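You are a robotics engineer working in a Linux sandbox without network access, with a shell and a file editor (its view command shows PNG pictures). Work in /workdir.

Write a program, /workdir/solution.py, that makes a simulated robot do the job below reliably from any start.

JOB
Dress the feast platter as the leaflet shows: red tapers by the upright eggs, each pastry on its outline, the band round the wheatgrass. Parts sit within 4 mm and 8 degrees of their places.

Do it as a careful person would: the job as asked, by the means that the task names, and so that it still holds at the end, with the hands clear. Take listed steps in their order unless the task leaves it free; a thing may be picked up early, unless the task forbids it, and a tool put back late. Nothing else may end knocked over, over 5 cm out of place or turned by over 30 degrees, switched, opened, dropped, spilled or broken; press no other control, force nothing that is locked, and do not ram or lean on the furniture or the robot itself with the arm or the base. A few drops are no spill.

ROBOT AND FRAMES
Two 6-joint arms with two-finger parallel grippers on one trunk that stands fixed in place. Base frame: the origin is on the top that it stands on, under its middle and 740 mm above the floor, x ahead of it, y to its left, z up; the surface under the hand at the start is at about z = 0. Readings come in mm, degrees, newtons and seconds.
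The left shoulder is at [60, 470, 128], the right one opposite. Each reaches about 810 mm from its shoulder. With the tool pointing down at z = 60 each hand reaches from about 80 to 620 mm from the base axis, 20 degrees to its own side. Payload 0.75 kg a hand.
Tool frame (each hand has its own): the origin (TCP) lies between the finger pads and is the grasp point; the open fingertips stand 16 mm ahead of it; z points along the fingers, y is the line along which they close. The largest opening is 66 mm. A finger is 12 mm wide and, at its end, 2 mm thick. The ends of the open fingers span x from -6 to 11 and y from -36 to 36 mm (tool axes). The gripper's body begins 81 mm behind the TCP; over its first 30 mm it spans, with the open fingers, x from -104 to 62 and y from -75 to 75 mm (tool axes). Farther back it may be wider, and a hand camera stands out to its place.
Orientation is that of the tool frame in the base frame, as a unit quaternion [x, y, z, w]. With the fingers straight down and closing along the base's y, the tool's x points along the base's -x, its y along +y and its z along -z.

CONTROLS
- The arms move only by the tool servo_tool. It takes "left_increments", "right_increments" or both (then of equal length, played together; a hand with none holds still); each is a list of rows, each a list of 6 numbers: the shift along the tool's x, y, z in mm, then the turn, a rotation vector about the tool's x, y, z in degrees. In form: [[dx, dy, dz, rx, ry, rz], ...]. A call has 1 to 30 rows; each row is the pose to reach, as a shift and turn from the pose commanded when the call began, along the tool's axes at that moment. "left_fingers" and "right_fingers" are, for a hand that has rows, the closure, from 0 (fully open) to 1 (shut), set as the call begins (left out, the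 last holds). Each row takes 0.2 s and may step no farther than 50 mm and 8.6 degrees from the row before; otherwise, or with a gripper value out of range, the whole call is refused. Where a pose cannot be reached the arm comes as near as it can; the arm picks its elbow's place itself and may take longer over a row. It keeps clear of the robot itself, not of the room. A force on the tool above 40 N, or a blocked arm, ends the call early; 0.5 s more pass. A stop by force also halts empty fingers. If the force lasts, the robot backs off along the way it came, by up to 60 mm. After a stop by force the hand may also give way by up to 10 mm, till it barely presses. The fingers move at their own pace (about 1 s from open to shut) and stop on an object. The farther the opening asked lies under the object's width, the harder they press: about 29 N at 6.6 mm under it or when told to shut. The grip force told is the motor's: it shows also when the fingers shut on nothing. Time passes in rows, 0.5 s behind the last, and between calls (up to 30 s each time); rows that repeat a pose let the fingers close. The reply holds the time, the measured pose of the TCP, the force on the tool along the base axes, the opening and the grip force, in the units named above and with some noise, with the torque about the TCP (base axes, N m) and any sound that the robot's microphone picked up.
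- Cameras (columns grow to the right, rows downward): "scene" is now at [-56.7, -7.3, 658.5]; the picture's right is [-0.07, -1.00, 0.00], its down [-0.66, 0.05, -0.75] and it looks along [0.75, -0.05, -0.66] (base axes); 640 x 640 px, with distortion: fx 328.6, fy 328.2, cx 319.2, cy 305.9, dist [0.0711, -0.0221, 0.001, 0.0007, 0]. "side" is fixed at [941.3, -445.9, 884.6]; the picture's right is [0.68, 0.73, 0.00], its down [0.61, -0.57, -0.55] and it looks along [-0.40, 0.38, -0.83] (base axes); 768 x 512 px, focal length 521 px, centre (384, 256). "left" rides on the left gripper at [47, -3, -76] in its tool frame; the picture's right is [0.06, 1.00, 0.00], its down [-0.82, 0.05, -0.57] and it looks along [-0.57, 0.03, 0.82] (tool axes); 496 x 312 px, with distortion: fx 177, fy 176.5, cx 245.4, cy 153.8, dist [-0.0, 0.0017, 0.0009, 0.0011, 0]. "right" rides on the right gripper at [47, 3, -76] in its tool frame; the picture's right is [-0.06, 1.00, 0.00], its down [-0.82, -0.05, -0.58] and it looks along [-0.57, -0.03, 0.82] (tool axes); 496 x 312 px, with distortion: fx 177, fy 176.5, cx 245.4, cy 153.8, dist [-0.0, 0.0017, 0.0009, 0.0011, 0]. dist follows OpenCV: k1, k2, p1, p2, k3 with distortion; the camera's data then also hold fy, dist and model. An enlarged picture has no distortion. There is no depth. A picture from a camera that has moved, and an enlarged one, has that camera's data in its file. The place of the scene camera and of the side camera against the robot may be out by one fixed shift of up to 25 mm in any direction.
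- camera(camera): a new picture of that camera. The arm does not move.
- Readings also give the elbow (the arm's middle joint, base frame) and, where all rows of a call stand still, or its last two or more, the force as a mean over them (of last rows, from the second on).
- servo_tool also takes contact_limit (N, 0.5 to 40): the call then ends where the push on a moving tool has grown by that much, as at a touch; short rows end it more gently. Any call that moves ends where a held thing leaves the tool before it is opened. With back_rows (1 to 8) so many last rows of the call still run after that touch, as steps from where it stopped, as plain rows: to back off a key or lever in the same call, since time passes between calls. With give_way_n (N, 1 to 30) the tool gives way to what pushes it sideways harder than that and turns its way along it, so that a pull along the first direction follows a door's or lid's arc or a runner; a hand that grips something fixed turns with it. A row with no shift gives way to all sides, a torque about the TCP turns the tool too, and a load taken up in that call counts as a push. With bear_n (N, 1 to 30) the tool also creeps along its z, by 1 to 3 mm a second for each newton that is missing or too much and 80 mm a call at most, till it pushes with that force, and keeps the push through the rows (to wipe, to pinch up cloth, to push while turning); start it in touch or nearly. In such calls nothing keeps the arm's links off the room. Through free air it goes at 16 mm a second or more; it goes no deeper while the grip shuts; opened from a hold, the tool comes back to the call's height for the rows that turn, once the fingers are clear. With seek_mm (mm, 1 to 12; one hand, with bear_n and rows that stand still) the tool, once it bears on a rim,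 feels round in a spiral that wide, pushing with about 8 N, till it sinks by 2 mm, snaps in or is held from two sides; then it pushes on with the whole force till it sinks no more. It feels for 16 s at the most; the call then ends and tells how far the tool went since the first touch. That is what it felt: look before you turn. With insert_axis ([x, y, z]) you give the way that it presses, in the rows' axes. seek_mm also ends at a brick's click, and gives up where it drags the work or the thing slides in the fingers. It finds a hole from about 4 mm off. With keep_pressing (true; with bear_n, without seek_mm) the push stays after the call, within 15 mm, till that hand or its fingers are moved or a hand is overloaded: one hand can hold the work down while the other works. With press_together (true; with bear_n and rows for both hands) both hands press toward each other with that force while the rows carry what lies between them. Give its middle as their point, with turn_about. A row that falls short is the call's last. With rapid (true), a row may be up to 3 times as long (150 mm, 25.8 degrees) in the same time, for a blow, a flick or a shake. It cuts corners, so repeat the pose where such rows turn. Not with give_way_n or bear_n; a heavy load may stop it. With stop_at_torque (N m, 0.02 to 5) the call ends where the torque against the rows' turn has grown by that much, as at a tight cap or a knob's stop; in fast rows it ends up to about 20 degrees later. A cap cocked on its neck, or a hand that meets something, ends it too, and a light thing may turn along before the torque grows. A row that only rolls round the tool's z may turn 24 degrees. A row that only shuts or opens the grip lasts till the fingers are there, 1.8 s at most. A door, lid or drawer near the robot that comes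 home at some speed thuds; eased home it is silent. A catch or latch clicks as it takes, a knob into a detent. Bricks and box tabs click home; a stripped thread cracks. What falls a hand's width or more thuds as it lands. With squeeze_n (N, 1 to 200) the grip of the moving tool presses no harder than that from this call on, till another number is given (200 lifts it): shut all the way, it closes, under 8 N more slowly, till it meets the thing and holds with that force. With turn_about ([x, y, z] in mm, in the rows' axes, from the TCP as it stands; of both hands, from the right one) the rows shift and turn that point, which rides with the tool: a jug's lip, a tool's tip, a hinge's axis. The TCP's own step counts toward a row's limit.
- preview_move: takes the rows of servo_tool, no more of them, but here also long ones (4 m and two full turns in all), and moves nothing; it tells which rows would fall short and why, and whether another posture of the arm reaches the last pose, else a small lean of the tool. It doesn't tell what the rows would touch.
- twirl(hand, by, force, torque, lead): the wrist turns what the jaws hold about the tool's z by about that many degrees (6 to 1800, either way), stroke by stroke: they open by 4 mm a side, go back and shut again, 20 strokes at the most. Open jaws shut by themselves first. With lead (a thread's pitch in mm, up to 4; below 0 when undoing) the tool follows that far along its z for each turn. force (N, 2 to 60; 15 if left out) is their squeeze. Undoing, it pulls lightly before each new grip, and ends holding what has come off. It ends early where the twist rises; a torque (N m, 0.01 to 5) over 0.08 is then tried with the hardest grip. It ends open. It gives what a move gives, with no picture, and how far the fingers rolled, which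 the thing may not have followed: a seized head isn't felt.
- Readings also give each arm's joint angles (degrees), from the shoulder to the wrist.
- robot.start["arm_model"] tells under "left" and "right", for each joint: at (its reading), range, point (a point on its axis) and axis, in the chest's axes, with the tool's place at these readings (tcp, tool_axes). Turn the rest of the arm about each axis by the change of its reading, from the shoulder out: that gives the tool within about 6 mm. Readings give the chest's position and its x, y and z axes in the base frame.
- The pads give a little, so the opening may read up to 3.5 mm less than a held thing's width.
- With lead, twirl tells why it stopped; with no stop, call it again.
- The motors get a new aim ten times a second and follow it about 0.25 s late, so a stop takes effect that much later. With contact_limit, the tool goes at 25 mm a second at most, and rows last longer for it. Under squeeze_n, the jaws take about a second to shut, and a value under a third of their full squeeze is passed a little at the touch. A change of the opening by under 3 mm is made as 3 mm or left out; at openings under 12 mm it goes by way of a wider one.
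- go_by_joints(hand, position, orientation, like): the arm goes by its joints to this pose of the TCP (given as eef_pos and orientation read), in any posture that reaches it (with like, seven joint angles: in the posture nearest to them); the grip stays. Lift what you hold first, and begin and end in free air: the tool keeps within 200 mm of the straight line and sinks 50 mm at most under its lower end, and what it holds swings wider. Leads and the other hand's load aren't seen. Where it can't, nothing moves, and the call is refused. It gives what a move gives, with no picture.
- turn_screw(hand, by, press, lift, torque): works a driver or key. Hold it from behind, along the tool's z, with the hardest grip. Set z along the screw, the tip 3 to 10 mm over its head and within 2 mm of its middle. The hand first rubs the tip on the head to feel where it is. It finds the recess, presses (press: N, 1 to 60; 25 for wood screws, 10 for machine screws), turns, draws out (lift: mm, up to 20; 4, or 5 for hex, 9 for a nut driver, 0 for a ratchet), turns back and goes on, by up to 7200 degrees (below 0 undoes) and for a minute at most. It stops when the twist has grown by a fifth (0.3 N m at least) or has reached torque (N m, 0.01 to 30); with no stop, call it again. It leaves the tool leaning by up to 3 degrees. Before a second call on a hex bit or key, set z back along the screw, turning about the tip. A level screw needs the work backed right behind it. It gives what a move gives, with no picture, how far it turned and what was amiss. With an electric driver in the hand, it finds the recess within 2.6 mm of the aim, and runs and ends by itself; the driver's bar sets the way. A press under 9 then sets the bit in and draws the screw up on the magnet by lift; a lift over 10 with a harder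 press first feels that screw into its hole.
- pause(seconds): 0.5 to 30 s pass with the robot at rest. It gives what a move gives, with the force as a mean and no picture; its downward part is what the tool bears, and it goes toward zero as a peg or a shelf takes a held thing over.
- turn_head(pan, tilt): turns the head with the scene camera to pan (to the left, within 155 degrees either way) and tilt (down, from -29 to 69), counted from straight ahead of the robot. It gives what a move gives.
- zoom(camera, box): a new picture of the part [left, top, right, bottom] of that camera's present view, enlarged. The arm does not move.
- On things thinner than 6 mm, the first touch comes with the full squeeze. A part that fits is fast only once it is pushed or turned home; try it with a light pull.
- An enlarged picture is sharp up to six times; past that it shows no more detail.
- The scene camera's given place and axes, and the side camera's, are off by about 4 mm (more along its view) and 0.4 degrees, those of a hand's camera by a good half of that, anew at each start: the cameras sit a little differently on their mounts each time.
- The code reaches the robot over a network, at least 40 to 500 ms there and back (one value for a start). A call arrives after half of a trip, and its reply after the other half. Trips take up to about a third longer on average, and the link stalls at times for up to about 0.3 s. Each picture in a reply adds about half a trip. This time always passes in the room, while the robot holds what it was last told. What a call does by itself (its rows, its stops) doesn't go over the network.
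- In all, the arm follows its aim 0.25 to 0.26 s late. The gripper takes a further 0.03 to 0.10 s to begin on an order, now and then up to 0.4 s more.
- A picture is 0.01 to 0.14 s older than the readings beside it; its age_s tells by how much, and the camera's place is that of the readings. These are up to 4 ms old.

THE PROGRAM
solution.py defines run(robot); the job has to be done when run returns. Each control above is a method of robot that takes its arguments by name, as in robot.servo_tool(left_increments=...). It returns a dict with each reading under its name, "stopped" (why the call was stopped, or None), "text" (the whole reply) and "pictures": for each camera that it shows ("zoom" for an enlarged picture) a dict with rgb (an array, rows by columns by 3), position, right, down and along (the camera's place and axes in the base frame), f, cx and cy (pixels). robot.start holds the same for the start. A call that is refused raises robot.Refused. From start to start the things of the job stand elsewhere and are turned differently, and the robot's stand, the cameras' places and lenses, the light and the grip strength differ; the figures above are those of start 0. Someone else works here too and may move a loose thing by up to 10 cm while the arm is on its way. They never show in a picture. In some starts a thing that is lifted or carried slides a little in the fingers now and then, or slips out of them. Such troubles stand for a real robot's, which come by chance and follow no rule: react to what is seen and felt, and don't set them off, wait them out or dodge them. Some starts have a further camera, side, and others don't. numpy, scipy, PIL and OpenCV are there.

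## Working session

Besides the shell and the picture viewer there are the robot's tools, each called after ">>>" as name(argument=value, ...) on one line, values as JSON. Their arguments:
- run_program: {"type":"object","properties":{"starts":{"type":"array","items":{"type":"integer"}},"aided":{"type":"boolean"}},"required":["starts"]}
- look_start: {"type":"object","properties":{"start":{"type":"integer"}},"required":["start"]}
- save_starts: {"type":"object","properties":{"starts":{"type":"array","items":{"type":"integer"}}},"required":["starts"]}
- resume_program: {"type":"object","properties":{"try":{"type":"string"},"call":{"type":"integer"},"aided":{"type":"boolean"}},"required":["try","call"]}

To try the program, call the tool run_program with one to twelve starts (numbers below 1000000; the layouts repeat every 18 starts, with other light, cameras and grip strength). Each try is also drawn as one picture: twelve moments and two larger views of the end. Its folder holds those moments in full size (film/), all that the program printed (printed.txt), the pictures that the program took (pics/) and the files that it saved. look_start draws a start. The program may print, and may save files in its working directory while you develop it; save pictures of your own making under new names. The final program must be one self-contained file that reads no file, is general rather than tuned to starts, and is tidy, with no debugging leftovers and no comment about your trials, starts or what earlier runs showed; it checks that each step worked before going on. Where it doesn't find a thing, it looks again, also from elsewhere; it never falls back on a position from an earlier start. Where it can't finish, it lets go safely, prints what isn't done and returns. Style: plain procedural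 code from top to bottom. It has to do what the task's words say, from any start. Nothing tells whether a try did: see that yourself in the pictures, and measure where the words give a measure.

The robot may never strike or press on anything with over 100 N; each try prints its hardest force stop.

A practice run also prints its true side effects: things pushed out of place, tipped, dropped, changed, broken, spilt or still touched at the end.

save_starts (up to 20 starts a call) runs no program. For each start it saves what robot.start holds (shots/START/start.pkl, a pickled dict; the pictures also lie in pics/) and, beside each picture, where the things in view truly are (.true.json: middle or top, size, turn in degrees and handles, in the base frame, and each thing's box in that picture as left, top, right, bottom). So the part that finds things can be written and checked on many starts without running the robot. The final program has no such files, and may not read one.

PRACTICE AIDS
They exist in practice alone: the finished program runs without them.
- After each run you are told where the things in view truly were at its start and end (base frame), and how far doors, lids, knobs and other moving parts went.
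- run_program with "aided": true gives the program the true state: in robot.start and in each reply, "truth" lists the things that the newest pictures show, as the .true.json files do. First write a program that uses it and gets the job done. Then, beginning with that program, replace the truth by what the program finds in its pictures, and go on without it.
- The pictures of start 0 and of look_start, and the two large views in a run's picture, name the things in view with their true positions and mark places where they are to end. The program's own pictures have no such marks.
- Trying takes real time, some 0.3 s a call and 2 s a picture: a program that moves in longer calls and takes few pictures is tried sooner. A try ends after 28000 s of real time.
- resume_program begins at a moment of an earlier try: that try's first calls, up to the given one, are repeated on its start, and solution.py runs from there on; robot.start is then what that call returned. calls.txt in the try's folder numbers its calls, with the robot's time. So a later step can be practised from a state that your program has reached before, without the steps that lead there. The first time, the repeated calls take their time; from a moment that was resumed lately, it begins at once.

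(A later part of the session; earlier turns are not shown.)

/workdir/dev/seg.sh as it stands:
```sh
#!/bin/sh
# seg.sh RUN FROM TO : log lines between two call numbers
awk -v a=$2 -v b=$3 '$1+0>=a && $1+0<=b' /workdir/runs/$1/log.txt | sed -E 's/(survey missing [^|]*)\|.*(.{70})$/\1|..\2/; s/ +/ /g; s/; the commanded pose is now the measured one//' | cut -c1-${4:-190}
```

```bash
cd /workdir && cat src/p1_base.py dev/hook_log.py
```

```text
"""Dress the feast platter: wheatgrass, band, tapers, eggs, pakhlava, shekerbura.

Neither arm reaches the far side of the platter, so both hands turn it by its rim
between placements and turn it back at the end. Units are mm and degrees.
"""
import itertools

import cv2
import numpy as np
from numpy.lib.stride_tricks import sliding_window_view
from scipy.spatial import ConvexHull
from scipy.spatial.transform import Rotation

inv, norm = np.linalg.inv, np.linalg.norm
HANDS = ("left", "right")
ARM = {}
LENS = {}
WORLD = {}


class Trouble(Exception):
    """A step did not work."""


# ---------------------------------------------------------------- geometry

def frame(position=(0, 0, 0), rotation=np.eye(3)):
    position, rotation = np.asarray(position, float), np.asarray(rotation, float)
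    pose = np.zeros(np.broadcast_shapes(position.shape[:-1], rotation.shape[:-2]) + (4, 4))
    pose[..., :3, :3], pose[..., :3, 3], pose[..., 3, 3] = rotation, position, 1
    return pose


def turn(axis, angle):
    angle = np.radians(angle)
    k = "xyz".index(axis)
    i, j = (k + 1) % 3, (k + 2) % 3
    pose = np.zeros(np.shape(angle) + (4, 4))
    pose[..., k, k] = pose[..., 3, 3] = 1
    pose[..., i, i] = pose[..., j, j] = np.cos(angle)
    pose[..., j, i], pose[..., i, j] = np.sin(angle), -np.sin(angle)
    return pose


def shift(x=0.0, y=0.0, z=0.0):
    return frame(np.stack(np.broadcast_arrays(x, y, z), -1))


def to_row(pose):
    return np.r_[pose[:3, 3], Rotation.from_matrix(pose[:3, :3]).as_rotvec(degrees=True)]


def from_row(row):
    return frame(row[:3], Rotation.from_rotvec(row[3:], degrees=True).as_matrix())


def apply(pose, points):
    return np.asarray(points, float) @ pose[:3, :3].T + pose[:3, 3]


def unit(vectors):
    return vectors / np.maximum(norm(vectors, axis=-1, keepdims=True), 1e-9)


def wrap(angle, period=360):
    return (angle + period / 2) % period - period / 2


def heading(vector):
    return np.degrees(np.arctan2(vector[..., 1], vector[..., 0]))


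def angle_between(a, b):
    return np.degrees(np.arccos(np.clip(np.sum(unit(np.asarray(a)) * unit(np.asarray(b)), -1), -1, 1)))


def circle(radius, height, count):
    angles = np.arange(count) * 2 * np.pi / count
    return np.c_[radius * np.cos(angles), radius * np.sin(angles), np.full(count, float(height))]


def faces(corners):
    return np.unique(ConvexHull(corners).equations.round(3), axis=0)


def jacobian(function, count, step=1e-3):
    value = function(np.zeros(count))
    return value, np.array([(function(step * e) - value) / step for e in np.eye(count)]).T


# ---------------------------------------------------------------- the arms' kinematics

SIDE = {"left": -1.0, "right": 1.0}
SHOULDER = {"left": np.array([60.0, 470, 128]), "right": np.array([60.0, -470, 128])}
UPPER_ARM, FOREARM, HAND_LENGTH = np.hypot(60, 300), 300.0, 199.7
ELBOW_SET = np.degrees(np.arctan2(60, 300))
JOINT_LOW = np.array([-120, -60, 26, -125, 12, -168])
JOINT_HIGH = np.array([120, 67, 150, 125, 122, 168])


def links(hand, q):
    """Frames of the six joints and of the tool, as the robot reckons them."""
    side, q = SIDE[hand], np.asarray(q)
    steps = (frame(SHOULDER[hand]) @ turn("z", side * q[..., 0]), turn("y", q[..., 1]),
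             shift(60, 0, 300) @ turn("y", q[..., 2]), turn("z", side * q[..., 3]),
             shift(z=FOREARM) @ turn("y", q[..., 4]), turn("z", side * q[..., 5]), shift(z=HAND_LENGTH))
    return list(itertools.accumulate(steps, np.matmul))


def link_angles(hand, pose):
    """The inverse of links; out of reach the elbow comes out straight."""
    side = SIDE[hand]
    wrist = pose[..., :3, 3] - HAND_LENGTH * pose[..., :3, 2] - SHOULDER[hand]
    azimuth, span = heading(wrist), np.minimum(norm(wrist, axis=-1), UPPER_ARM + FOREARM - 1e-6)
    bend = np.degrees(np.arccos((span ** 2 - UPPER_ARM ** 2 - FOREARM ** 2) / (2 * UPPER_ARM * FOREARM)))
    inner = np.degrees(np.arccos((span ** 2 + UPPER_ARM ** 2 - FOREARM ** 2) / (2 * UPPER_ARM * span)))
    upper = angle_between(wrist, [0, 0, 1]) - inner
    rest = turn("y", -upper - bend) @ turn("z", -azimuth) @ pose
    return np.stack([side * azimuth, upper - ELBOW_SET, bend + ELBOW_SET, side * heading(rest[..., :, 2]),
                     np.degrees(np.arccos(np.clip(rest[..., 2, 2], -1, 1))),
                     side * np.degrees(np.arctan2(rest[..., 2, 1], -rest[..., 2, 0]))], -1)


def tool_at(hand, q):
    """Where the tool truly is at these joint readings."""
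    return ARM[hand]["base"] @ links(hand, q + ARM[hand]["offsets"])[-1]


def joints_for(hand, pose):
    return link_angles(hand, inv(ARM[hand]["base"]) @ pose) - ARM[hand]["offsets"]


def joint_margin(hand, q):
    """How many degrees the posture is inside the range that is worked in."""
    straight = q[..., 2] + ARM[hand]["offsets"][2] - JOINT_LOW[2] + 3
    return np.minimum(np.minimum(q - JOINT_LOW, JOINT_HIGH - q).min(-1), straight)


def allowed(q):
    """The nearest posture that keeps off the joints' stops."""
    return np.clip(q, JOINT_LOW - [20, 20, 12, 20, 7, 4], JOINT_HIGH + [20, 2, 20, 20, 2.5, 4])


def tool(hand):
    return tool_at(hand, ARM[hand]["q"])


# ---------------------------------------------------------------- moving soft joints

FRICTION = np.array([0.15, 0.78, 0.43, 0.2, 0.17, 0.14])
SAG = np.array([0, 1.15, 0.3, 0.55, 0.22, 0])


def reading_pose(reply, hand):
    return frame(reply[hand + "_eef_pos"], Rotation.from_quat(reply[hand + "_orientation"]).as_matrix())


def note(reply):
    for hand in HANDS:
        ARM[hand].update(q=link_angles(hand, reading_pose(reply, hand)), gap=reply[hand + "_finger_gap"],
                         angles=np.delete(reply[hand + "_joint angles"], 2))
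    WORLD["slipped"] |= "held thing left" in (reply.get("stopped") or "")
    return reply


def lag_terms(hand, q, way):
    """Per joint: a constant, its share of the weight and its direction of travel."""
    parts = links(hand, q)
    weights = {1: ((20, 0, 206), 0.8), 2: ((0, 0, 170), 0.8), 5: ((-15, 0, 55), 0.85)}
    load = np.zeros(6)
    for joint, axis in ((1, parts[1][:3, 1]), (2, parts[2][:3, 1]), (3, SIDE[hand] * parts[3][:3, 2]),
                        (4, parts[4][:3, 1])):
        for link, (centre, mass) in weights.items():
            if link >= joint:
                lever = apply(parts[link], centre) - parts[joint][:3, 3]
                load[joint] += np.cross(lever, [0, 0, -mass]) @ axis
    return np.c_[np.ones(6), load / [1, 850, 400, 50, 50, 1], way]


def learn_lag(hand, aim, way):
    """Update the model of how far each joint comes to rest from its command."""
    arm = ARM[hand]
    terms = lag_terms(hand, arm["q"], way)
    for j in np.nonzero(way)[0]:
        surprise = aim[j] - arm["q"][j] - terms[j] @ arm["lag"][j]
        spread = arm["lag_spread"][j] + np.diag([0.015, 0.005, 0.005]) ** 2
        gain = spread @ terms[j] / (terms[j] @ spread @ terms[j] + (0.1 + 0.3 * FRICTION[j]) ** 2)
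        arm["lag"][j] += gain * np.clip(surprise, -1, 1)
        arm["lag_spread"][j] = spread - np.outer(gain, terms[j] @ spread)


def anchor(robot, hand):
    """Tell the arm a pose outright, so that later increments count from a known command."""
    arm = ARM[hand]
    arm["sent"] = links(hand, arm["q"] + np.sum(lag_terms(hand, arm["q"], np.zeros(6)) * arm["lag"], 1))[-1]
    note(robot.go_by_joints(hand=hand, position=arm["sent"][:3, 3].tolist(),
                            orientation=Rotation.from_matrix(arm["sent"][:3, :3]).as_quat().tolist(),
                            like=np.insert(arm["angles"], 2, 0).tolist()))


def commands(hand, path):
    """Poses to command so that the joints follow the path in spite of sag and friction."""
    arm = ARM[hand]
    rest, way, poses = arm["q"].copy(), np.zeros(6), []
    for q in path:
        moving = np.abs(q - rest) > 0.04
        way, rest = np.where(moving, np.sign(q - rest), way), np.where(moving, q, rest)
        aim = q + np.sum(lag_terms(hand, q, way) * arm["lag"], 1)
        poses.append(links(hand, allowed(aim))[-1])
    travelled = np.abs(path[-1] - [arm["q"], *path][max(0, len(path) - 4)]) > 0.5
    return poses, aim, way * travelled


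def send(robot, poses, **options):
    """Command a list of poses for each hand, together; returns why it stopped, if it did."""
    rows = {hand: [ARM[hand]["sent"]] for hand in poses}
    for k in range(max(map(len, poses.values())) + 1):
        steps = {hand: to_row(inv(rows[hand][-1]) @ poses[hand][min(k, len(poses[hand]) - 1)]) for hand in poses}
        pieces = 1 + int(max(max(norm(step[:3]) / 48, norm(step[3:]) / 8.4) for step in steps.values()))
        for hand in poses:
            rows[hand] += [rows[hand][-1] @ from_row(steps[hand] * (n + 1) / pieces) for n in range(pieces)]
    for first in range(1, len(rows[hand]), 30):
        batch = {hand: rows[hand][first:first + 30] for hand in poses}
        reply = note(robot.servo_tool(**options, **{
            hand + "_increments": [to_row(inv(ARM[hand]["sent"]) @ pose).tolist() for pose in batch[hand]]
            for hand in poses}))
        for hand in poses:
            ARM[hand]["sent"] = reading_pose(reply, hand) if reply["stopped"] else batch[hand][-1]
        if reply["stopped"]:
            return reply["stopped"]
        for hand in poses:
            if np.abs(link_angles(hand, ARM[hand]["sent"]) - ARM[hand]["q"])[:3].max() > 7:
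                anchor(robot, hand)
                return "the arm fell short"
    return None


def drive(robot, paths, free=True, **options):
    """Follow a list of joint postures with each hand; returns why it stopped, if it did."""
    plans = {hand: commands(hand, path) for hand, path in paths.items()}
    stopped = send(robot, {hand: plans[hand][0] for hand in paths}, **options)
    if free and not stopped:
        for hand in paths:
            learn_lag(hand, *plans[hand][1:])
    return stopped


def line(hand, start, end, pace, spin=5.0):
    """Joint postures along a straight move, at most pace mm and spin degrees a row."""
    step = to_row(inv(start) @ end)
    count = 1 + int(max(norm(step[:3]) / pace, norm(step[3:]) / spin))
    return [allowed(joints_for(hand, start @ from_row(step * (k + 1) / count))) for k in range(count)]


def settle(robot, hand, pose, point=(0, 0, 0), sideways=0.8, upright=1.3, tries=5):
    """Trim the tool till a point on it is where the pose puts it; returns the error that is left.

    Small errors are taken up by elbow and wrist, which stick less than the shoulder.
    """
    arm = ARM[hand]
    for count in range(tries + 1):
        def misfit(change):
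            now = tool_at(hand, arm["q"] + change)
            return np.r_[apply(now, point) - apply(pose, point), to_row(inv(pose) @ now)[3:] * [0.3, 0.3, 1]]
        error, slope = jacobian(misfit, 6)
        blocked = count > 2 and norm(error[:3]) > 9
        there = norm(error[:2]) < sideways and abs(error[2]) < upright and norm(error[3:]) < 1
        if count == tries or blocked or there:
            return error[:3]
        used = np.arange(6) >= (0 if norm(error[:3]) > 5 or norm(error[3:5]) > 0.6 else 2)
        change = np.zeros(6)
        change[used] = -np.linalg.lstsq(slope[:, used], error, rcond=None)[0]
        way = np.sign(change) * (np.abs(change) > 0.05)
        middle = np.sum(lag_terms(hand, arm["q"], np.zeros(6)) * arm["lag"], 1)
        pull = link_angles(hand, arm["sent"]) - arm["q"] - middle
        friction = np.maximum(arm["lag"][:, 2], FRICTION)
        pull = np.where(way == 0, 0.5 * pull, way * np.clip(way * pull, 0.5 * friction, 1.6 * friction))
        stopped = send(robot, {hand: [links(hand, allowed(arm["q"] + middle + pull + 0.8 * change))[-1]]})
        if stopped:
            raise Trouble(f"the {hand} hand was stopped: {stopped}")


def closure(gap):
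    return float(np.clip(1 - gap / 66, 0, 1))


def fingers(robot, gaps, squeeze=None, rows=5):
    """Set the opening of one or both hands while the arms stand still."""
    options = {} if squeeze is None else {"squeeze_n": squeeze}
    for hand, gap in gaps.items():
        options.update({hand + "_increments": [[0.0] * 6] * rows, hand + "_fingers": closure(gap)})
    return note(robot.servo_tool(**options))["stopped"]

import pickle,time,functools,traceback
np.set_printoptions(precision=1,suppress=True,linewidth=200)
_S=dict(calls=0,pics=0,truth=None,off=np.zeros(3),force=0,t=0)
_NAME={'wheatgrass pot':'pot','red band':'band','feast egg':'egg','saffron pakhlava':'pakhlava','red taper':'red taper','yellow taper':'yellow taper','copper feast platter':'platter'}
_W={}; _T0=time.time(); _MOVES=[]
_LOG=open('log.txt','w')
def log(*a): print('%4d/%3d %4.0fs'%(_S['calls'],_S['pics'],_S['t']),*a,file=_LOG,flush=True)
class _Robot:
    def __init__(s,r): s.r=r; s.start=r.start; s.Refused=r.Refused
    def __getattr__(s,n):
        def f(**k):
            if n=='servo_tool' and _S.get('dump'): pass
            t0=time.time(); rep=getattr(s.r,n)(**k); _W[n]=_W.get(n,0)+time.time()-t0; _S['calls']+=1; _S['pics']+=n=='zoom'
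            if rep.get('truth'): _S['truth']=rep['truth']
            if 'time' in rep: _S['t']=rep['time']; _S['rep']={a:b for a,b in rep.items() if a not in('pictures','truth')}
            if rep.get('stopped'): log('STOPPED',rep['stopped'])
            _S['text']=rep.get('text','')
            if n=='servo_tool' and ('short' in _S['text'] or 'reach' in _S['text']): log('TEXT',_S['text'][:300])
            if 'heard' in rep.get('text','') or 'sound' in rep.get('text',''): log('SOUND',[l for l in rep['text'].split('\n') if 'heard' in l or 'sound' in l])
            return rep
        return f
def _true(thing):
    if not _S['truth']: return ''
    c=[t for t in _S['truth'] if _NAME.get(t['name'],t['name'])==sort_of(thing['kind'])]
    m=middle_of(thing['kind'],thing['pose'])
    if not c: return ''
    t=min(c,key=lambda t:norm(np.array(t['centre'])+_S['off']-m)); e=m-np.array(t['centre'])-_S['off']
    return ' err %s tilt %.0f/%s'%(e,angle_between(thing['pose'][:3,2],[0,0,1]),t.get('tilt')) if norm(e)<40 else ''
def _wrap(name,after=None,before=None):
    f=globals()[name]
    def g(*a,**k):
        pre=before(*a,**k) if before else None
        r=f(*a,**k)
        if after: after(r,pre,*a,**k)
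        return r
    globals()[name]=g
def _lv(r,pre,robot):
    if robot.start.get('truth'): _S['off']=np.r_[WORLD['platter'][:2,3]-robot.start['truth'][0]['centre'][:2],0]
    log('platter',WORLD['platter'][:2,3],'off',_S['off'])
_wrap('level_world',_lv)
_wrap('calibrate',lambda r,p,robot,h:log('calibrated',h,ARM[h]['offsets']))
def _lean(T): return angle_between(T[:3,2],[0,0,-1])
_wrap('plan_move',lambda r,p,h,t,g:log(' plan',t['kind'],t['pose'][:3,3],'None' if r is None else 'lean %.0f %.0f open %s %s final %d'%(_lean(r['take']),_lean(r['put']),r['opening'],r['release'],any(r['goal'] is x for x in g)),'' if r is None else r['goal'][:3,3]))
_wrap('inspect',lambda r,p,robot,h,t:log(' inspect change',to_row(inv(p)@t['pose']),_true(t)),lambda robot,h,t:t['pose'])
def _fh(r,p,robot,h,m):
    t=ARM[h]['held']; d=t['in_hand']@inv(p)
    log('  held','SLID' if r else '',_S.pop('seen',''),'gap %.1f'%ARM[h]['gap'],'moved',middle_of(t['kind'],t['in_hand'])-middle_of(t['kind'],p),to_row(d)[3:],_true(t))
_wrap('has_slid',_fh,lambda robot,h,m:(_S.pop('seen',0),ARM[h]['held']['in_hand'])[1])
_wrap('sight_held',lambda x,p,*a:_S.update(seen=_S.get('seen','')+' %s%.2f/%.1f'%(x['view']['camera'][0],x['agreement'],x['visible'])))
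_wrap('fingers',lambda r,p,robot,g,*a,**k:log('  fingers',{h:(round(float(g[h]),1),ARM[h]['gap'],_S['rep'][h+'_finger_force']) for h in g}))
_wrap('settle',lambda r,p,robot,h,*a,**k:log('  settle',r,'n',_S['calls']-p,'F',np.array(_S['rep'][h+'_contact_force'])),lambda *a,**k:_S['calls'])
def _lo(r,p,robot,h,goal,height,exp):
    t=ARM[h]['held']; log('  lower',height,r,t['pose'][:3,3]-goal[:3,3]-[0,0,height],'%.1f deg'%misplacement(t['kind'],t['pose'],goal)[1])
_wrap('lower',_lo)
def _fp(r,p,robot,*a):
    d=to_row(inv(p)@WORLD['platter'])[[0,1,5]]
    if norm(d)>0.5: log('  platter moved',d)
_wrap('find_platter',_fp,lambda *a:WORLD['platter'])
def _st(r,p,robot,a,g):
    log(' stroke %.0f got %.1f centre'%(a,r),WORLD['platter'][:2,3]-p[:2,3],[(round(heading(apply(p@g[h],PAD)-p[:3,3])%360),round(_lean(g[h]))) for h in HANDS])
_wrap('stroke',_st,lambda *a:WORLD['platter'])
def _sv(r,p,robot,*a):
    out=[]
    for t in WORLD['things']:
        if on_platter(t['pose']) and t['kind'] in SLOTS:
            d,a=min(misplacement(t['kind'],t['pose'],WORLD['platter']@s) for s in SLOTS[t['kind']]); out.append('%s %.1f/%.0f'%(t['kind'][:3],d,a))
    log('survey missing',{k:missing(k) for k in LOOSE if missing(k)},'|',' '.join(out))
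    _snap()
_wrap('survey',_sv)
def _snap():
    def bare(t): return {k:v for k,v in t.items() if k not in('view','edges')}
    pickle.dump(dict(ARM={h:dict(ARM[h],held=None) for h in HANDS},WORLD=dict(WORLD,things=[bare(t) for t in WORLD['things']]),LENS={k:dict(v,rgb=np.zeros(v['rgb'].shape[:2]+(0,))) for k,v in LENS.items()},off=_S['off']),open('state%04d.pkl'%_S['calls'],'wb'))
_wrap('advance',None,lambda robot,k:log('ADVANCE',k,'doubt %.1f'%WORLD['doubt']))
_wrap('twist',None,lambda robot,h,t,m:log(' TWIST %.0f'%wrap(heading(m['path'][-1][:3,1])-heading(m['take'][:3,1])),(m['path'][-1]@inv(m['take'])@t['pose']-t['pose'])[:3,3],'G',(inv(t['pose'])@m['take'])[:3,1],apply(inv(t['pose'])@m['take'],PAD),t['kind'],t['pose'][:3,3],'yaw %.0f tilt %.0f'%(heading(t['pose'][:3,0]),angle_between(t['pose'][:3,2],[0,0,1])),'axis %.0f lean %.0f open %.0f'%(heading(m['take'][:3,1]),_lean(m['take']),m['opening'])))
_wrap('admit',lambda r,p,s:r and _S['calls']>150 and log(' admit',s['kind'],s['pose'][:3,3],'yaw %.0f tilt %.0f a %.2f'%(heading(s['pose'][:3,0]),angle_between(s['pose'][:3,2],[0,0,1]),s['agreement'])))
_wrap('hunt',lambda r,p,robot,k,place:log('LOOK result',r,(WORLD['things'][-1]['kind'],WORLD['things'][-1]['perched']) if r else ''),lambda robot,k,place:log('LOOK hunt',k,place))
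def _bf(r,p,views,kind,place):
    log(' LOOK fit',middle_of(kind,r['pose']),'a %.2f w %d tilt %.0f h %.1f'%(r['agreement'],r['witnesses'],angle_between(r['pose'][:3,2],[0,0,1]),height_over_ground(kind,r['pose'])),_true(r))
    bare=lambda t:{k:v for k,v in t.items() if k not in('view','edges')}
    pickle.dump(dict(kind=kind,place=place,found=bare(r),views=[_pack(v) for v in views],truth=_S['truth'],off=_S['off'],n=-1,ARM={h:dict(ARM[h]) for h in HANDS},WORLD=dict(WORLD,things=[bare(t) for t in WORLD['things']])),open('case%04d.pkl'%_S['calls'],'wb'))
_wrap('best_free_sight',_bf)
_wrap('forget',None,lambda t:log(' LOOK forget',t['kind'],t['pose'][:3,3]))
def print(*a,_p=print,**k):
    _p(*a,**k)
    if not k: log('PRINT',*a)
def _pl(r,p,robot,poses,**k):
    for h in poses: _MOVES.append((_S['calls'],h,_S.get('in','')=='settle',len(poses[h]),*p[h],link_angles(h,ARM[h]['sent']),ARM[h]['q'],ARM[h]['lag'].copy(),ARM[h]['held'] is not None))
_wrap('send',_pl,lambda robot,poses,**k:{h:(link_angles(h,ARM[h]['sent']),ARM[h]['q']) for h in poses})
_wrap('settle',lambda *a,**k:_S.update({'in':''}),lambda *a,**k:_S.update({'in':'settle'}))
_wrap('route',lambda r,p,h,g,o,b,load,fr:load is not None and log('  route','None' if r is None else '%d rows top %.0f'%(len(r),max(tool_at(h,q)[2,3] for q in r))))
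def _pack(v):
    v=dict(v); g=LENS[v['camera']]['gain']; v['gain']=g; v['png']=cv2.imencode('.png',np.uint8(np.clip(np.round(v.pop('image')/g),0,255)),[cv2.IMWRITE_PNG_COMPRESSION,1])[1]; return v
_VIEWS=[]
_wrap('look',lambda r,p,*a,**k:_VIEWS.append(r))
def _record(name):
    f=globals()[name]
    def g(robot,*a,**k):
        def bare(t): return {k:(_pack(v) if k=='view' else v) for k,v in t.items() if k!='edges' and (k!='view' or any(t is x for x in a))}
        idx=lambda t:None if t is None else [i for i,x in enumerate(WORLD['things']) if x is t][0]
        d=pickle.dumps(dict(ARM={h:dict(ARM[h],held=idx(ARM[h]['held'])) for h in HANDS},WORLD=dict(WORLD,things=[bare(t) for t in WORLD['things']]),args=[('thing',idx(x)) if isinstance(x,dict) else x for x in a],off=_S['off']))
        n=len(_VIEWS); c=_S['calls']
        try: return f(robot,*a,**k)
        finally:
            pickle.dump(dict(state=d,views=[_pack(v) for v in _VIEWS[n:]],truth=_S['truth'],name=name),open('rec%04d_%s.pkl'%(c,name),'wb'))
            if name!='find_platter': _VIEWS.clear()
    globals()[name]=g
for _n in ('has_slid','inspect','survey','find_platter'): _record(_n)
_run=run
def run(robot):
    try: _run(_Robot(robot))
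    except Exception: log(traceback.format_exc()); raise
    finally: log('END wall %.0f'%(time.time()-_T0),{k:round(v) for k,v in _W.items()}); pickle.dump(_MOVES,open('moves.pkl','wb')); pickle.dump(_S['truth'],open('truth.pkl','wb'))
def print(*a,_p=print,**k):
    _p(*[str(x)[:200] for x in a],**k)
```

```bash
cd /workdir && echo 417; sh dev/seg.sh 035_start417 365 450 200; echo 419; sh dev/seg.sh 035_start419 435 490 200
```

```text
417
 365/139 643s settle [0.1 0.5 0.1] n 0 F [1.4 0.6 4.5]
 366/140 643s held r0.83/0.6 gap 11.1 moved [0. 0. 0.] [-0. -0. -0.] err [ 1.2 -0.3 -1.2] tilt 0/0
 366/140 643s lower 4 True [0.1 0.5 0.1] 0.1 deg
 367/140 645s fingers {'right': (25.0, 25.2, 0.1)}
 372/143 654s survey missing {} |.. red 0.7/0 red 0.8/1 red 0.5/0 yel 1.1/2 yel 1.2/2 yel 0.6/1 ban 0.9/0
 372/143 654s ADVANCE ('egg',) doubt 0.0
 372/143 654s plan egg [ 617.6 -294.8 13.3] lean 11 10 open 66 61 final 1 [ 543.5 -174.8 7. ]
 374/144 660s inspect change [ 0.6 -0.3 -0.1 0.2 0.9 0.5] err [-1.1 -1.1 0.2] tilt 1/0
 374/144 660s plan egg [ 618.2 -295.2 13.2] lean 10 10 open 66 61 final 1 [ 543.5 -174.8 7. ]
 377/144 665s settle [0.6 0.2 1. ] n 1 F [-12. -3.3 -2.9]
 378/144 667s settle [-0.3 0.7 0.5] n 0 F [2.4 1.1 2.4]
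 379/144 671s fingers {'right': (0.0, 45.6, 6.1)}
 380/144 673s STOPPED stopped in row 3 (right hand): the held thing left the tool
 380/144 673s PRINT Trouble: a move was stopped: stopped in row 3 (right hand): the held thing left the tool
 381/144 674s LOOK forget egg [ 622.5 -295. 34.3]
 382/144 676s fingers {'right': (43.6, 43.5, 0.0)}
 389/148 684s LOOK hunt egg [ 622.5 -295.3 61.2]
 397/152 702s LOOK fit [ 618.4 -294.8 40.7] a 0.83 w 4 tilt 5 h 3.3 err [-1.1 -0.4 0.7] tilt 5/4
 397/152 702s LOOK result True ('egg', np.False_)
 402/157 702s survey missing {} |.. red 0.7/0 red 0.8/1 red 0.5/0 yel 1.1/2 yel 1.2/2 yel 0.6/1 ban 0.9/0
 402/157 702s ADVANCE ('egg',) doubt 1.0
 402/157 702s plan egg [ 617.4 -292.8 13.8] lean 10 10 open 66 61 final 1 [ 543.5 -174.8 7. ]
 404/158 716s inspect change [ 0.5 -0.3 -0.4 -0.4 -0. 23.2] err [-0.8 -0.7 0.2] tilt 5/4
 404/158 716s plan egg [ 617.7 -293.3 13.4] lean 9 10 open 66 61 final 1 [ 543.5 -174.8 7. ]
 407/158 720s settle [ 0.5 -0. -1.5] n 1 F [13.8 4.2 1.5]
 408/158 722s settle [ 0.6 -0.4 0.3] n 0 F [ 2.2 -0.2 3. ]
 409/158 729s fingers {'right': (0.0, 45.0, 6.5)}
 410/158 731s PRINT Trouble: the egg is not in the hand
 412/158 734s fingers {'right': (0.0, 0.0, 0.1)}
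 412/158 734s LOOK forget egg [ 620.5 -291.8 53.7]
 413/158 736s fingers {'right': (10.0, 9.9, 0.0)}
 420/162 744s LOOK hunt egg [ 621.1 -294.1 80.6]
 428/166 762s LOOK fit [ 618.2 -293.9 40.4] a 0.81 w 4 tilt 3 h 3.2 err [-1.3 -0.5 0.4] tilt 3/3
 428/166 762s LOOK result True ('egg', np.False_)
 433/171 762s survey missing {} |.. red 0.7/0 red 0.8/1 red 0.5/0 yel 1.1/2 yel 1.2/2 yel 0.6/1 ban 0.9/0
 433/171 762s ADVANCE ('egg',) doubt 2.0
 433/171 762s plan egg [ 617.9 -295.2 13.5] lean 9 10 open 66 61 final 1 [ 543.5 -174.8 7. ]
 435/172 775s inspect change [ 0.2 0.1 -0.2 0.2 0.6 3.1] err [-0.9 -0.7 0.1] tilt 3/3
 435/172 775s plan egg [ 618.1 -295.2 13.2] lean 8 10 open 66 61 final 1 [ 543.5 -174.8 7. ]
 438/172 780s settle [0.6 0.8 1.7] n 1 F [ 0.8 1. -0.2]
 444/172 788s settle [ 0.4 -0.1 2.2] n 5 F [-2. -0.4 -2.9]
 445/172 792s fingers {'right': (0.0, 38.1, 5.3)}
 448/174 794s held r0.79/0.9 s0.66/0.7 gap 38.1 moved [-0.3 0.1 -0.1] [-0.3 -0.3 0. ] err [-0.9 -0.6 0.1] tilt 2/2
 448/174 794s plan egg [ 616. -293.7 29.2] lean 8 10 open None 55 final 1 [ 543.5 -174.8 7. ]
 448/174 794s route 22 rows top 84
419
 435/175 885s fingers {'right': (55.0, 55.6, 0.1)}
 442/180 893s survey missing {} |.. red 1.0/2 yel 0.9/1 yel 0.4/0 yel 0.7/1 ban 0.9/0 egg 0.8/0 egg 0.5/0
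 442/180 893s ADVANCE ('egg',) doubt 0.6
 442/180 893s plan egg [ 513.9 -380.9 35.4] lean 56 45 open 55 61 final 1 [383.8 -82.9 7. ]
 444/181 904s inspect change [ 1.3 3. 0.8 2.3 -2.1 -0.9] err [-2.1 -0.5 0.7] tilt 99/101
 444/181 904s plan egg [ 515.6 -383.4 34. ] lean 54 45 open 61 61 final 1 [383.8 -82.9 7. ]
 447/181 909s settle [ 0.2 -0.1 -1.4] n 1 F [-1.9 -0.5 1. ]
 450/181 913s settle [ 0. -0.5 -0.9] n 2 F [ 2.8 -0.6 0.2]
 451/181 917s fingers {'right': (0.0, 39.5, 7.3)}
 454/183 919s held r0.57/1.0 s0.77/0.6 r0.60/1.0 r0.59/1.0 s0.75/0.6 gap 39.5 moved [0.5 0.2 0.6] [-0.1 0.2 -0.1] err [-2.3 -0.3 0.3] tilt 98/100
 454/183 919s plan egg [ 515.1 -382.8 58.8] lean 54 43 open None 61 final 1 [383.8 -82.9 7. ]
 454/183 919s route 32 rows top 67
 455/183 925s STOPPED stopped in row 13 (right hand): the held thing left the tool
 455/183 925s PRINT Trouble: the egg slipped out
 456/183 926s LOOK forget egg [ 506.8 -263.2 39.8]
 457/183 928s fingers {'right': (10.3, 10.1, 0.0)}
 464/187 936s LOOK hunt egg [ 482.8 -274.1 45.2]
 472/191 954s LOOK fit [ 482. -254.1 28.7] a 0.82 w 4 tilt 100 h -1.4 err [-1.4 0.1 -0.3] tilt 100/101
 472/191 954s LOOK result True ('egg', np.False_)
 476/195 954s survey missing {} |.. red 1.0/2 yel 0.9/1 yel 0.4/0 yel 0.7/1 ban 0.9/0 egg 0.8/0 egg 0.5/0
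 476/195 954s ADVANCE ('egg',) doubt 1.6
 476/195 954s plan egg [ 505.1 -242.7 34.1] lean 56 45 open 66 61 final 1 [383.7 -82.9 7. ]
 478/196 970s inspect change [ 1.1 1.1 0.3 -0. -1.6 1.2] err [-2.5 -0.4 0.8] tilt 97/101
 478/196 970s plan egg [ 505.4 -243.9 33. ] lean 55 45 open 66 61 final 1 [383.7 -82.9 7. ]
 480/196 975s settle [-0.5 0.6 -1.7] n 0 F [0.7 1.5 4. ]
 482/196 978s settle [-0.5 0.2 -0.7] n 1 F [1.5 2.2 2.1]
 483/196 982s fingers {'right': (0.0, 40.2, 4.8)}
 486/198 984s held r0.63/1.0 s0.97/0.3 gap 40.2 moved [-0.2 -0.3 0.5] [-0.2 -0.3 -0.2] err [-2.3 -0.2 0.4] tilt 95/100
 486/198 984s plan egg [ 504.7 -242.6 58. ] lean 54 44 open None 61 final 1 [383.7 -82.9 7. ]
 486/198 984s route 32 rows top 70
```

```bash
cd /workdir && echo 425; sh dev/seg.sh 035_start425 335 385 200; echo; sh dev/seg.sh 035_start425 430 490 200; echo 430; sh dev/seg.sh 035_start430 365 500 200
```

```text
425
 335/134 548s held r0.62/0.8 r0.59/0.8 r0.44/0.8 gap 10.9 moved [ 0. -0. -0.] [-0. -0. 0.] err [ 0.2 -0.1 -0.8] tilt 0/1
 335/134 548s lower 4 True [ 0.1 -0.3 0.5] 0.3 deg
 336/134 550s fingers {'right': (25.0, 24.8, 0.0)}
 340/136 559s survey missing {} |.. red 0.9/1 red 1.1/1 red 0.4/1 yel 0.4/0 yel 0.6/0 yel 1.1/0 ban 0.6/0
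 340/136 559s ADVANCE ('egg',) doubt 0.0
 340/136 559s plan egg [ 656.2 -304.5 25.8] lean 23 19 open 66 61 final 0 [ 451.8 -452.1 25.3]
 342/137 564s inspect change [-1. -1.7 1.1 -1.1 1.9 -1.1] err [ 0.5 -0. 1.1] tilt 104/101
 342/137 564s plan egg [ 657.7 -306. 26.6] lean 25 24 open 66 61 final 0 [ 451.8 -452.1 25.3]
 344/137 567s settle [ 0.2 -1.1 1.9] n 0 F [2.1 0.3 3.4]
 348/137 572s settle [0.2 0.3 1.1] n 3 F [ 3.5 0.6 -1.3]
 349/137 576s fingers {'right': (0.0, 40.8, 5.6)}
 352/139 577s held r0.81/1.0 s0.84/0.7 gap 40.8 moved [0.2 0.5 1.4] [ 0. -0.2 0.2] err [ 0.5 0.8 -0.1] tilt 104/102
 352/139 577s plan egg [ 656.7 -305.1 44.6] lean 24 24 open None 55 final 0 [ 451.8 -452.1 25.3]
 352/139 577s route 22 rows top 63
 353/139 581s STOPPED stopped in row 12 (right hand): the held thing left the tool
 353/139 581s PRINT Trouble: the egg slipped out
 354/139 582s LOOK forget egg [ 621. -460.4 42.4]
 355/139 584s fingers {'right': (35.2, 35.0, 0.1)}
 362/143 591s LOOK hunt egg [ 642.6 -473.7 33.3]
 370/147 605s LOOK fit [ 656.6 -475.2 18.6] a 0.84 w 4 tilt 103 h -1.6 err [ 0.6 0.4 -0.4] tilt 103/101
 370/147 605s LOOK result True ('egg', np.False_)
 375/152 605s survey missing {} |.. red 0.9/1 red 1.1/1 red 0.4/1 yel 0.4/0 yel 0.6/0 yel 1.1/0 ban 0.6/0
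 375/152 605s ADVANCE ('egg',) doubt 1.0
 375/152 605s plan egg [ 598.2 -383.1 13.3] lean 1 0 open 66 61 final 1 [431.3 -48.5 7. ]
 377/153 615s inspect change [-0.2 0.6 -0.1 1.8 1.1 1.4] err [0.9 0.3 0.1] tilt 2/0
 377/153 615s plan egg [ 598.1 -382.5 13.2] lean 2 0 open 66 61 final 1 [431.3 -48.5 7. ]
 379/153 618s settle [ 0.4 -0.4 0.7] n 0 F [ 2.9 -0.5 2.7]
 380/153 620s settle [ 0.2 -0.7 0.7] n 0 F [2.3 0.6 3.7]
 381/153 624s fingers {'right': (0.0, 39.8, 8.5)}
 384/155 625s held r0.69/1.0 s0.65/0.9 gap 39.8 moved [-0.1 0.3 0. ] [ 0.3 -0.4 -0. ] err [ 1.1 0.4 -0.2] tilt 1/0
 384/155 625s plan egg [ 596.2 -383.6 34.9] lean 2 0 open None 61 final 1 [431.3 -48.5 7. ]
 384/155 625s route 25 rows top 78

 430/167 718s platter moved [-0.2 0.8 0.2]
 430/167 718s stroke -66 got -63.7 centre [2.7 1.6] [(146, 14), (258, 0)]
 438/173 730s survey missing {} |.. red 1.1/1 red 0.4/1 yel 0.4/0 yel 0.6/0 yel 1.1/0 ban 0.6/0 egg 0.1/0
 438/173 730s ADVANCE ('egg',) doubt 0.3
 438/173 730s plan egg [ 683.3 -210.9 26.4] lean 34 34 open 66 55 final 0 [ 485.3 -458. 25.3]
 440/174 738s inspect change [-0.6 -0.7 0.7 -0.5 1. 0.6] err [-0.9 -0.2 1.2] tilt 104/101
 440/174 738s plan egg [ 684.1 -211.7 26.8] lean 34 34 open 61 55 final 0 [ 485.3 -458. 25.3]
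 443/174 743s settle [ 0.6 -1. 0.3] n 1 F [6.1 1.7 3. ]
 448/174 748s settle [-0.2 -0.8 -1. ] n 4 F [ 0.4 -0.9 -2. ]
 449/174 752s fingers {'right': (0.0, 40.5, 6.6)}
 452/176 753s held r0.76/1.0 s0.89/0.5 gap 40.5 moved [0.3 0.6 0.7] [ 0.2 -0.2 0.5] err [-0.4 0.1 0.7] tilt 105/102
 452/176 753s plan egg [ 682.6 -210.9 42.4] lean 33 34 open None 55 final 0 [ 451.8 -497.9 25.3]
 452/176 753s route 25 rows top 64
 456/179 760s held r0.81/1.0 s0.78/0.8 gap 40.5 moved [-0.2 -0.2 1.5] [-0.1 -0. -0.2] err [0. 0.3 0.7] tilt 101/98
 458/179 763s STOPPED stopped in row 2 (right hand): the held thing left the tool
 458/179 763s PRINT Trouble: the right hand was stopped: stopped in row 2 (right hand): the held thing left the tool
 459/179 764s STOPPED stopped (right hand): the held thing left the tool
 459/179 764s LOOK forget egg [ 452.5 -494.8 42.1]
 460/179 766s fingers {'right': (24.3, 24.1, 0.1)}
 467/183 774s LOOK hunt egg [ 465.5 -471.7 37.2]
 475/187 786s LOOK fit [ 461.6 -479.3 18.5] a 0.84 w 4 tilt 102 h -1.6 err [ 0.6 0.3 -0.5] tilt 102/101
 475/187 786s LOOK result True ('egg', np.False_)
 479/191 786s survey missing {} |.. red 1.1/1 red 0.4/1 yel 0.4/0 yel 0.6/0 yel 1.1/0 ban 0.6/0 egg 0.1/0
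 479/191 786s ADVANCE ('egg',) doubt 1.3
 479/191 786s plan egg [ 629.8 -482.9 26.4] lean 15 9 open 66 61 final 0 [ 565.4 -463.9 25.3]
 481/192 797s inspect change [-0.2 -2.2 1. -0.9 0.2 -1.6] err [-0.1 0.5 1.1] tilt 103/101
 481/192 797s plan egg [ 631.5 -484.6 26.3] lean 17 9 open 66 61 final 0 [ 565.4 -463.9 25.3]
 483/192 800s settle [ 0.9 -0.9 1.6] n 0 F [1.1 0.4 3.1]
 484/192 802s settle [ 0.3 -0.7 0.5] n 0 F [-0.3 0.4 1.9]
 485/192 806s fingers {'right': (0.0, 40.8, 5.6)}
 488/194 807s held r0.82/1.0 s0.75/0.5 gap 40.8 moved [-0.2 0.2 0.8] [-0.1 0. -0. ] err [0.8 0.7 0.4] tilt 104/101
 488/194 807s plan egg [ 631.5 -484.6 48.8] lean 16 9 open None 55 final 0 [ 565.4 -463.9 25.3]
 488/194 807s route 20 rows top 59
430
 365/141 713s settle [ 0.4 -0.6 0.4] n 3 F [7. 8.1 2.4]
 366/142 713s held r0.41/0.8 r0.48/0.7 r0.48/0.7 gap 11.0 moved [-0. -0. -0.] [0. 0. 0.] err [0.4 1.3 1.2] tilt 0/3
 366/142 713s lower 4 True [ 0.4 -0.6 0.4] 0.4 deg
 367/142 716s fingers {'right': (25.0, 25.1, 0.1)}
 372/145 725s survey missing {} |.. red 1.0/1 red 0.5/0 red 0.9/1 yel 1.0/1 yel 1.0/0 yel 0.9/1 ban 0.4/0
 372/145 725s ADVANCE ('egg',) doubt 0.0
 372/145 725s plan egg [ 600.5 -370.4 13.3] lean 15 15 open 66 61 final 1 [ 559.8 -162.8 7. ]
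 374/146 732s inspect change [-1.5 0.4 -0. 1.3 2.4 1.5] err [-1.6 -0.3 0.2] tilt 2/0
 374/146 732s plan egg [ 599. -370. 13.3] lean 13 15 open 66 61 final 1 [ 559.8 -162.8 7. ]
 376/146 736s settle [1. 0.2 0.7] n 0 F [1.2 1.4 3.9]
 380/146 742s settle [-0.5 -0.2 0.8] n 3 F [ 2.3 -0.1 1. ]
 381/146 746s fingers {'right': (0.0, 39.8, 7.0)}
 384/148 748s held r0.64/0.8 s0.64/0.6 r0.69/0.8 r0.69/0.8 s0.68/0.6 gap 39.8 moved [-0.3 -0.1 -0.1] [-0. -0.6 0.1] err [-0.8 -0.7 0.9] tilt 1/1
 384/148 748s plan egg [ 600.4 -370.3 35.9] lean 12 13 open None 61 final 1 [ 559.8 -162.8 7. ]
 384/148 748s route 24 rows top 78
 385/148 754s STOPPED stopped in row 18 (right hand): the held thing left the tool
 385/148 754s PRINT Trouble: the egg slipped out
 386/148 756s LOOK forget egg [ 575.4 -198.6 29.5]
 387/148 758s fingers {'right': (10.0, 9.9, 0.1)}
 394/152 766s LOOK hunt egg [ 576. -197.7 56.5]
 402/156 787s LOOK fit [ 618.4 -214.5 19.2] a 0.69 w 4 tilt 99 h -0.9 err [-0.3 0.4 0.2] tilt 99/101
 410/160 811s LOOK fit [ 618.6 -214.5 19.1] a 0.71 w 4 tilt 103 h -1.1 err [-0.1 0.4 0.1] tilt 103/101
 410/160 811s LOOK result True ('egg', np.False_)
 415/165 811s survey missing {} |.. red 1.0/1 red 0.5/0 red 0.9/1 yel 1.0/1 yel 1.0/0 yel 0.9/1 ban 0.4/0
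 415/165 811s ADVANCE ('egg',) doubt 1.0
 415/165 811s plan egg [ 612.2 -240. 26.9] lean 17 16 open 66 66 final 0 [ 505.4 -388.9 35.3]
 417/166 826s inspect change [ 3.5 -3.1 0.4 -6.8 -6.4 13.2] err [-1.3 0.4 1.2] tilt 98/101
 417/166 826s plan egg [ 615.9 -241.1 24.1] lean 22 16 open 66 66 final 0 [ 505.4 -388.9 35.3]
 420/166 832s settle [-0.1 -1. -0.8] n 1 F [-1.5 -0.8 0.4]
 423/166 837s settle [-0.6 0.1 0.9] n 2 F [-9.4 -3.2 -1.2]
 424/166 841s fingers {'right': (0.0, 41.4, 6.6)}
 427/168 843s held SLID r0.47/1.0 s0.85/0.7 r0.79/1.0 r0.74/1.0 s0.95/0.7 gap 41.4 moved [-0.7 0.8 2. ] [ 0.6 1.3 -1.5] err [-1.5 0.4 0.3] tilt 98/102
 427/168 843s plan egg [ 618.6 -241.2 40.2] lean 22 15 open None 61 final 0 [ 505.4 -388.9 35.3]
 427/168 843s route 43 rows top 73
 432/171 856s held SLID r0.42/0.9 s0.69/0.8 r0.82/0.9 r0.84/0.9 s0.57/0.8 gap 39.6 moved [0.4 0.3 1.6] [ 1.4 1.6 -2.5] err [-1.3 -0.1 1. ] tilt 100/107
 434/171 860s settle [-0. 0.2 0.7] n 1 F [-7.3 -2.4 -0.8]
 435/172 860s held SLID r0.55/0.9 r0.87/0.9 r0.90/0.9 gap 39.6 moved [-1. -0.2 2.1] [-0.3 -0.2 0.9] err [-2.2 0.4 -1.3] tilt 101/107
 435/172 860s lower 16 False [-0.1 0.6 -1.6] 0.9 deg
 435/172 860s plan egg [ 505.3 -388.4 49.8] lean 15 15 open None 61 final 0 [ 505.4 -388.9 35.3]
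 435/172 860s route 1 rows top 77
 439/175 863s held r0.89/0.9 s0.73/0.8 gap 39.6 moved [ 1.1 -0.1 -1.4] [ 0.2 -0.9 0.3] err [-1.5 -0.8 0. ] tilt 102/108
 442/175 868s settle [-0.7 -0. -0.4] n 2 F [-5. -0.6 -2.4]
 443/176 868s held r0.65/0.9 gap 39.6 moved [-0. 0. 0.] [ 0. -0. 0.] err [-1.5 -0.1 -0.3] tilt 101/107
 443/176 868s lower 16 True [-0.7 -0. -0.4] 0.3 deg
 444/176 870s settle [ 0.3 0.4 -1.4] n 0 F [ 0.8 -0.4 3.3]
 445/177 870s held r0.64/0.9 r0.86/0.9 r0.87/0.9 gap 39.6 moved [ 0. -0. 0.] [ 0. -0. -0.] err [-0.6 -0.7 -0.3] tilt 101/107
 445/177 870s lower 3 True [ 0.3 0.4 -1.4] 0.3 deg
 446/177 873s fingers {'right': (61.0, 60.7, 0.1)}
 456/185 881s survey missing {} |.. red 1.0/1 red 0.5/0 red 0.9/1 yel 1.0/1 yel 1.0/0 yel 0.9/1 ban 0.4/0
 456/185 881s ADVANCE ('egg',) doubt 1.3
 456/185 881s plan egg [ 500.8 -386.5 36. ] lean 42 60 open 61 61 final 1 [ 559.8 -162.8 7. ]
 458/186 892s inspect change [ 0.5 0.4 0.7 0.2 -0.9 1.1] err [-1.6 -0.1 1.1] tilt 102/101
 458/186 892s plan egg [ 501.4 -387. 35.5] lean 42 60 open 55 61 final 1 [ 559.8 -162.8 7. ]
 461/186 897s settle [ 0.7 -0.2 0.5] n 1 F [ 3.1 -0.6 1.3]
 463/186 900s settle [-0.8 0.5 -0.2] n 1 F [-2.7 0.4 0.5]
 464/186 904s fingers {'right': (0.0, 39.6, 5.6)}
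 467/188 906s held SLID r0.40/1.0 s0.73/0.8 r0.75/1.0 r0.75/1.0 s0.83/0.8 gap 39.6 moved [-1. 0.3 1.4] [0.1 2.2 0.1] err [-1.3 -0.2 0.3] tilt 104/101
 467/188 906s plan egg [ 502.7 -388.3 61.6] lean 42 62 open None 61 final 1 [ 559.8 -162.8 7. ]
 467/188 906s route 38 rows top 69
 472/191 917s held r0.71/0.6 s0.65/0.6 gap 39.6 moved [-0.5 -0.3 -0.1] [-0.1 -0.2 0.5] err [-1.2 0.5 0.5] tilt 1/3
 473/191 921s settle [-0.6 -0.2 -1.3] n 0 F [ 1.4 -0.2 2.3]
 474/192 921s held r0.67/0.5 gap 39.6 moved [-0. -0. 0.] [ 0. -0. 0.] err [-1.4 -0.1 -0.3] tilt 0/2
 474/192 921s lower 16 True [-0.6 -0.2 -1.3] 0.2 deg
 478/192 926s settle [-0.6 -0.3 -1.1] n 3 F [-3.3 -1.4 -1.7]
 479/193 926s held r0.58/0.4 r0.00/0.0 r0.00/0.0 gap 39.6 moved [-0. -0. -0.] [-0. 0. -0.] err [-1.5 -0.4 -0.2] tilt 0/3
 479/193 926s lower 3 True [-0.6 -0.3 -1.1] 0.2 deg
 480/193 929s fingers {'right': (61.0, 60.5, 0.0)}
 485/196 938s survey missing {} |.. red 0.5/0 red 0.9/1 yel 1.0/1 yel 1.0/0 yel 0.9/1 ban 0.4/0 egg 0.3/2
 485/196 938s ADVANCE ('egg',) doubt 0.0
 491/197 962s settle [-0.5 0.7 -1.1] n 2 F [ 6.1 -5. 1.2]
 491/197 962s settle [-0.2 -0.7 -0.2] n 0 F [1.6 0.3 3. ]
 492/197 965s fingers {'left': (0.0, 5.3, 16.8), 'right': (0.0, 4.4, 16.6)}
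 494/197 971s fingers {'left': (16.0, 16.3, 0.0), 'right': (16.0, 16.5, 0.1)}
 496/198 973s platter moved [-0.7 -0.5 -0.1]
 496/198 973s stroke 40 got 39.1 centre [-2.5 -2.5] [(91, 0), (235, 0)]
```

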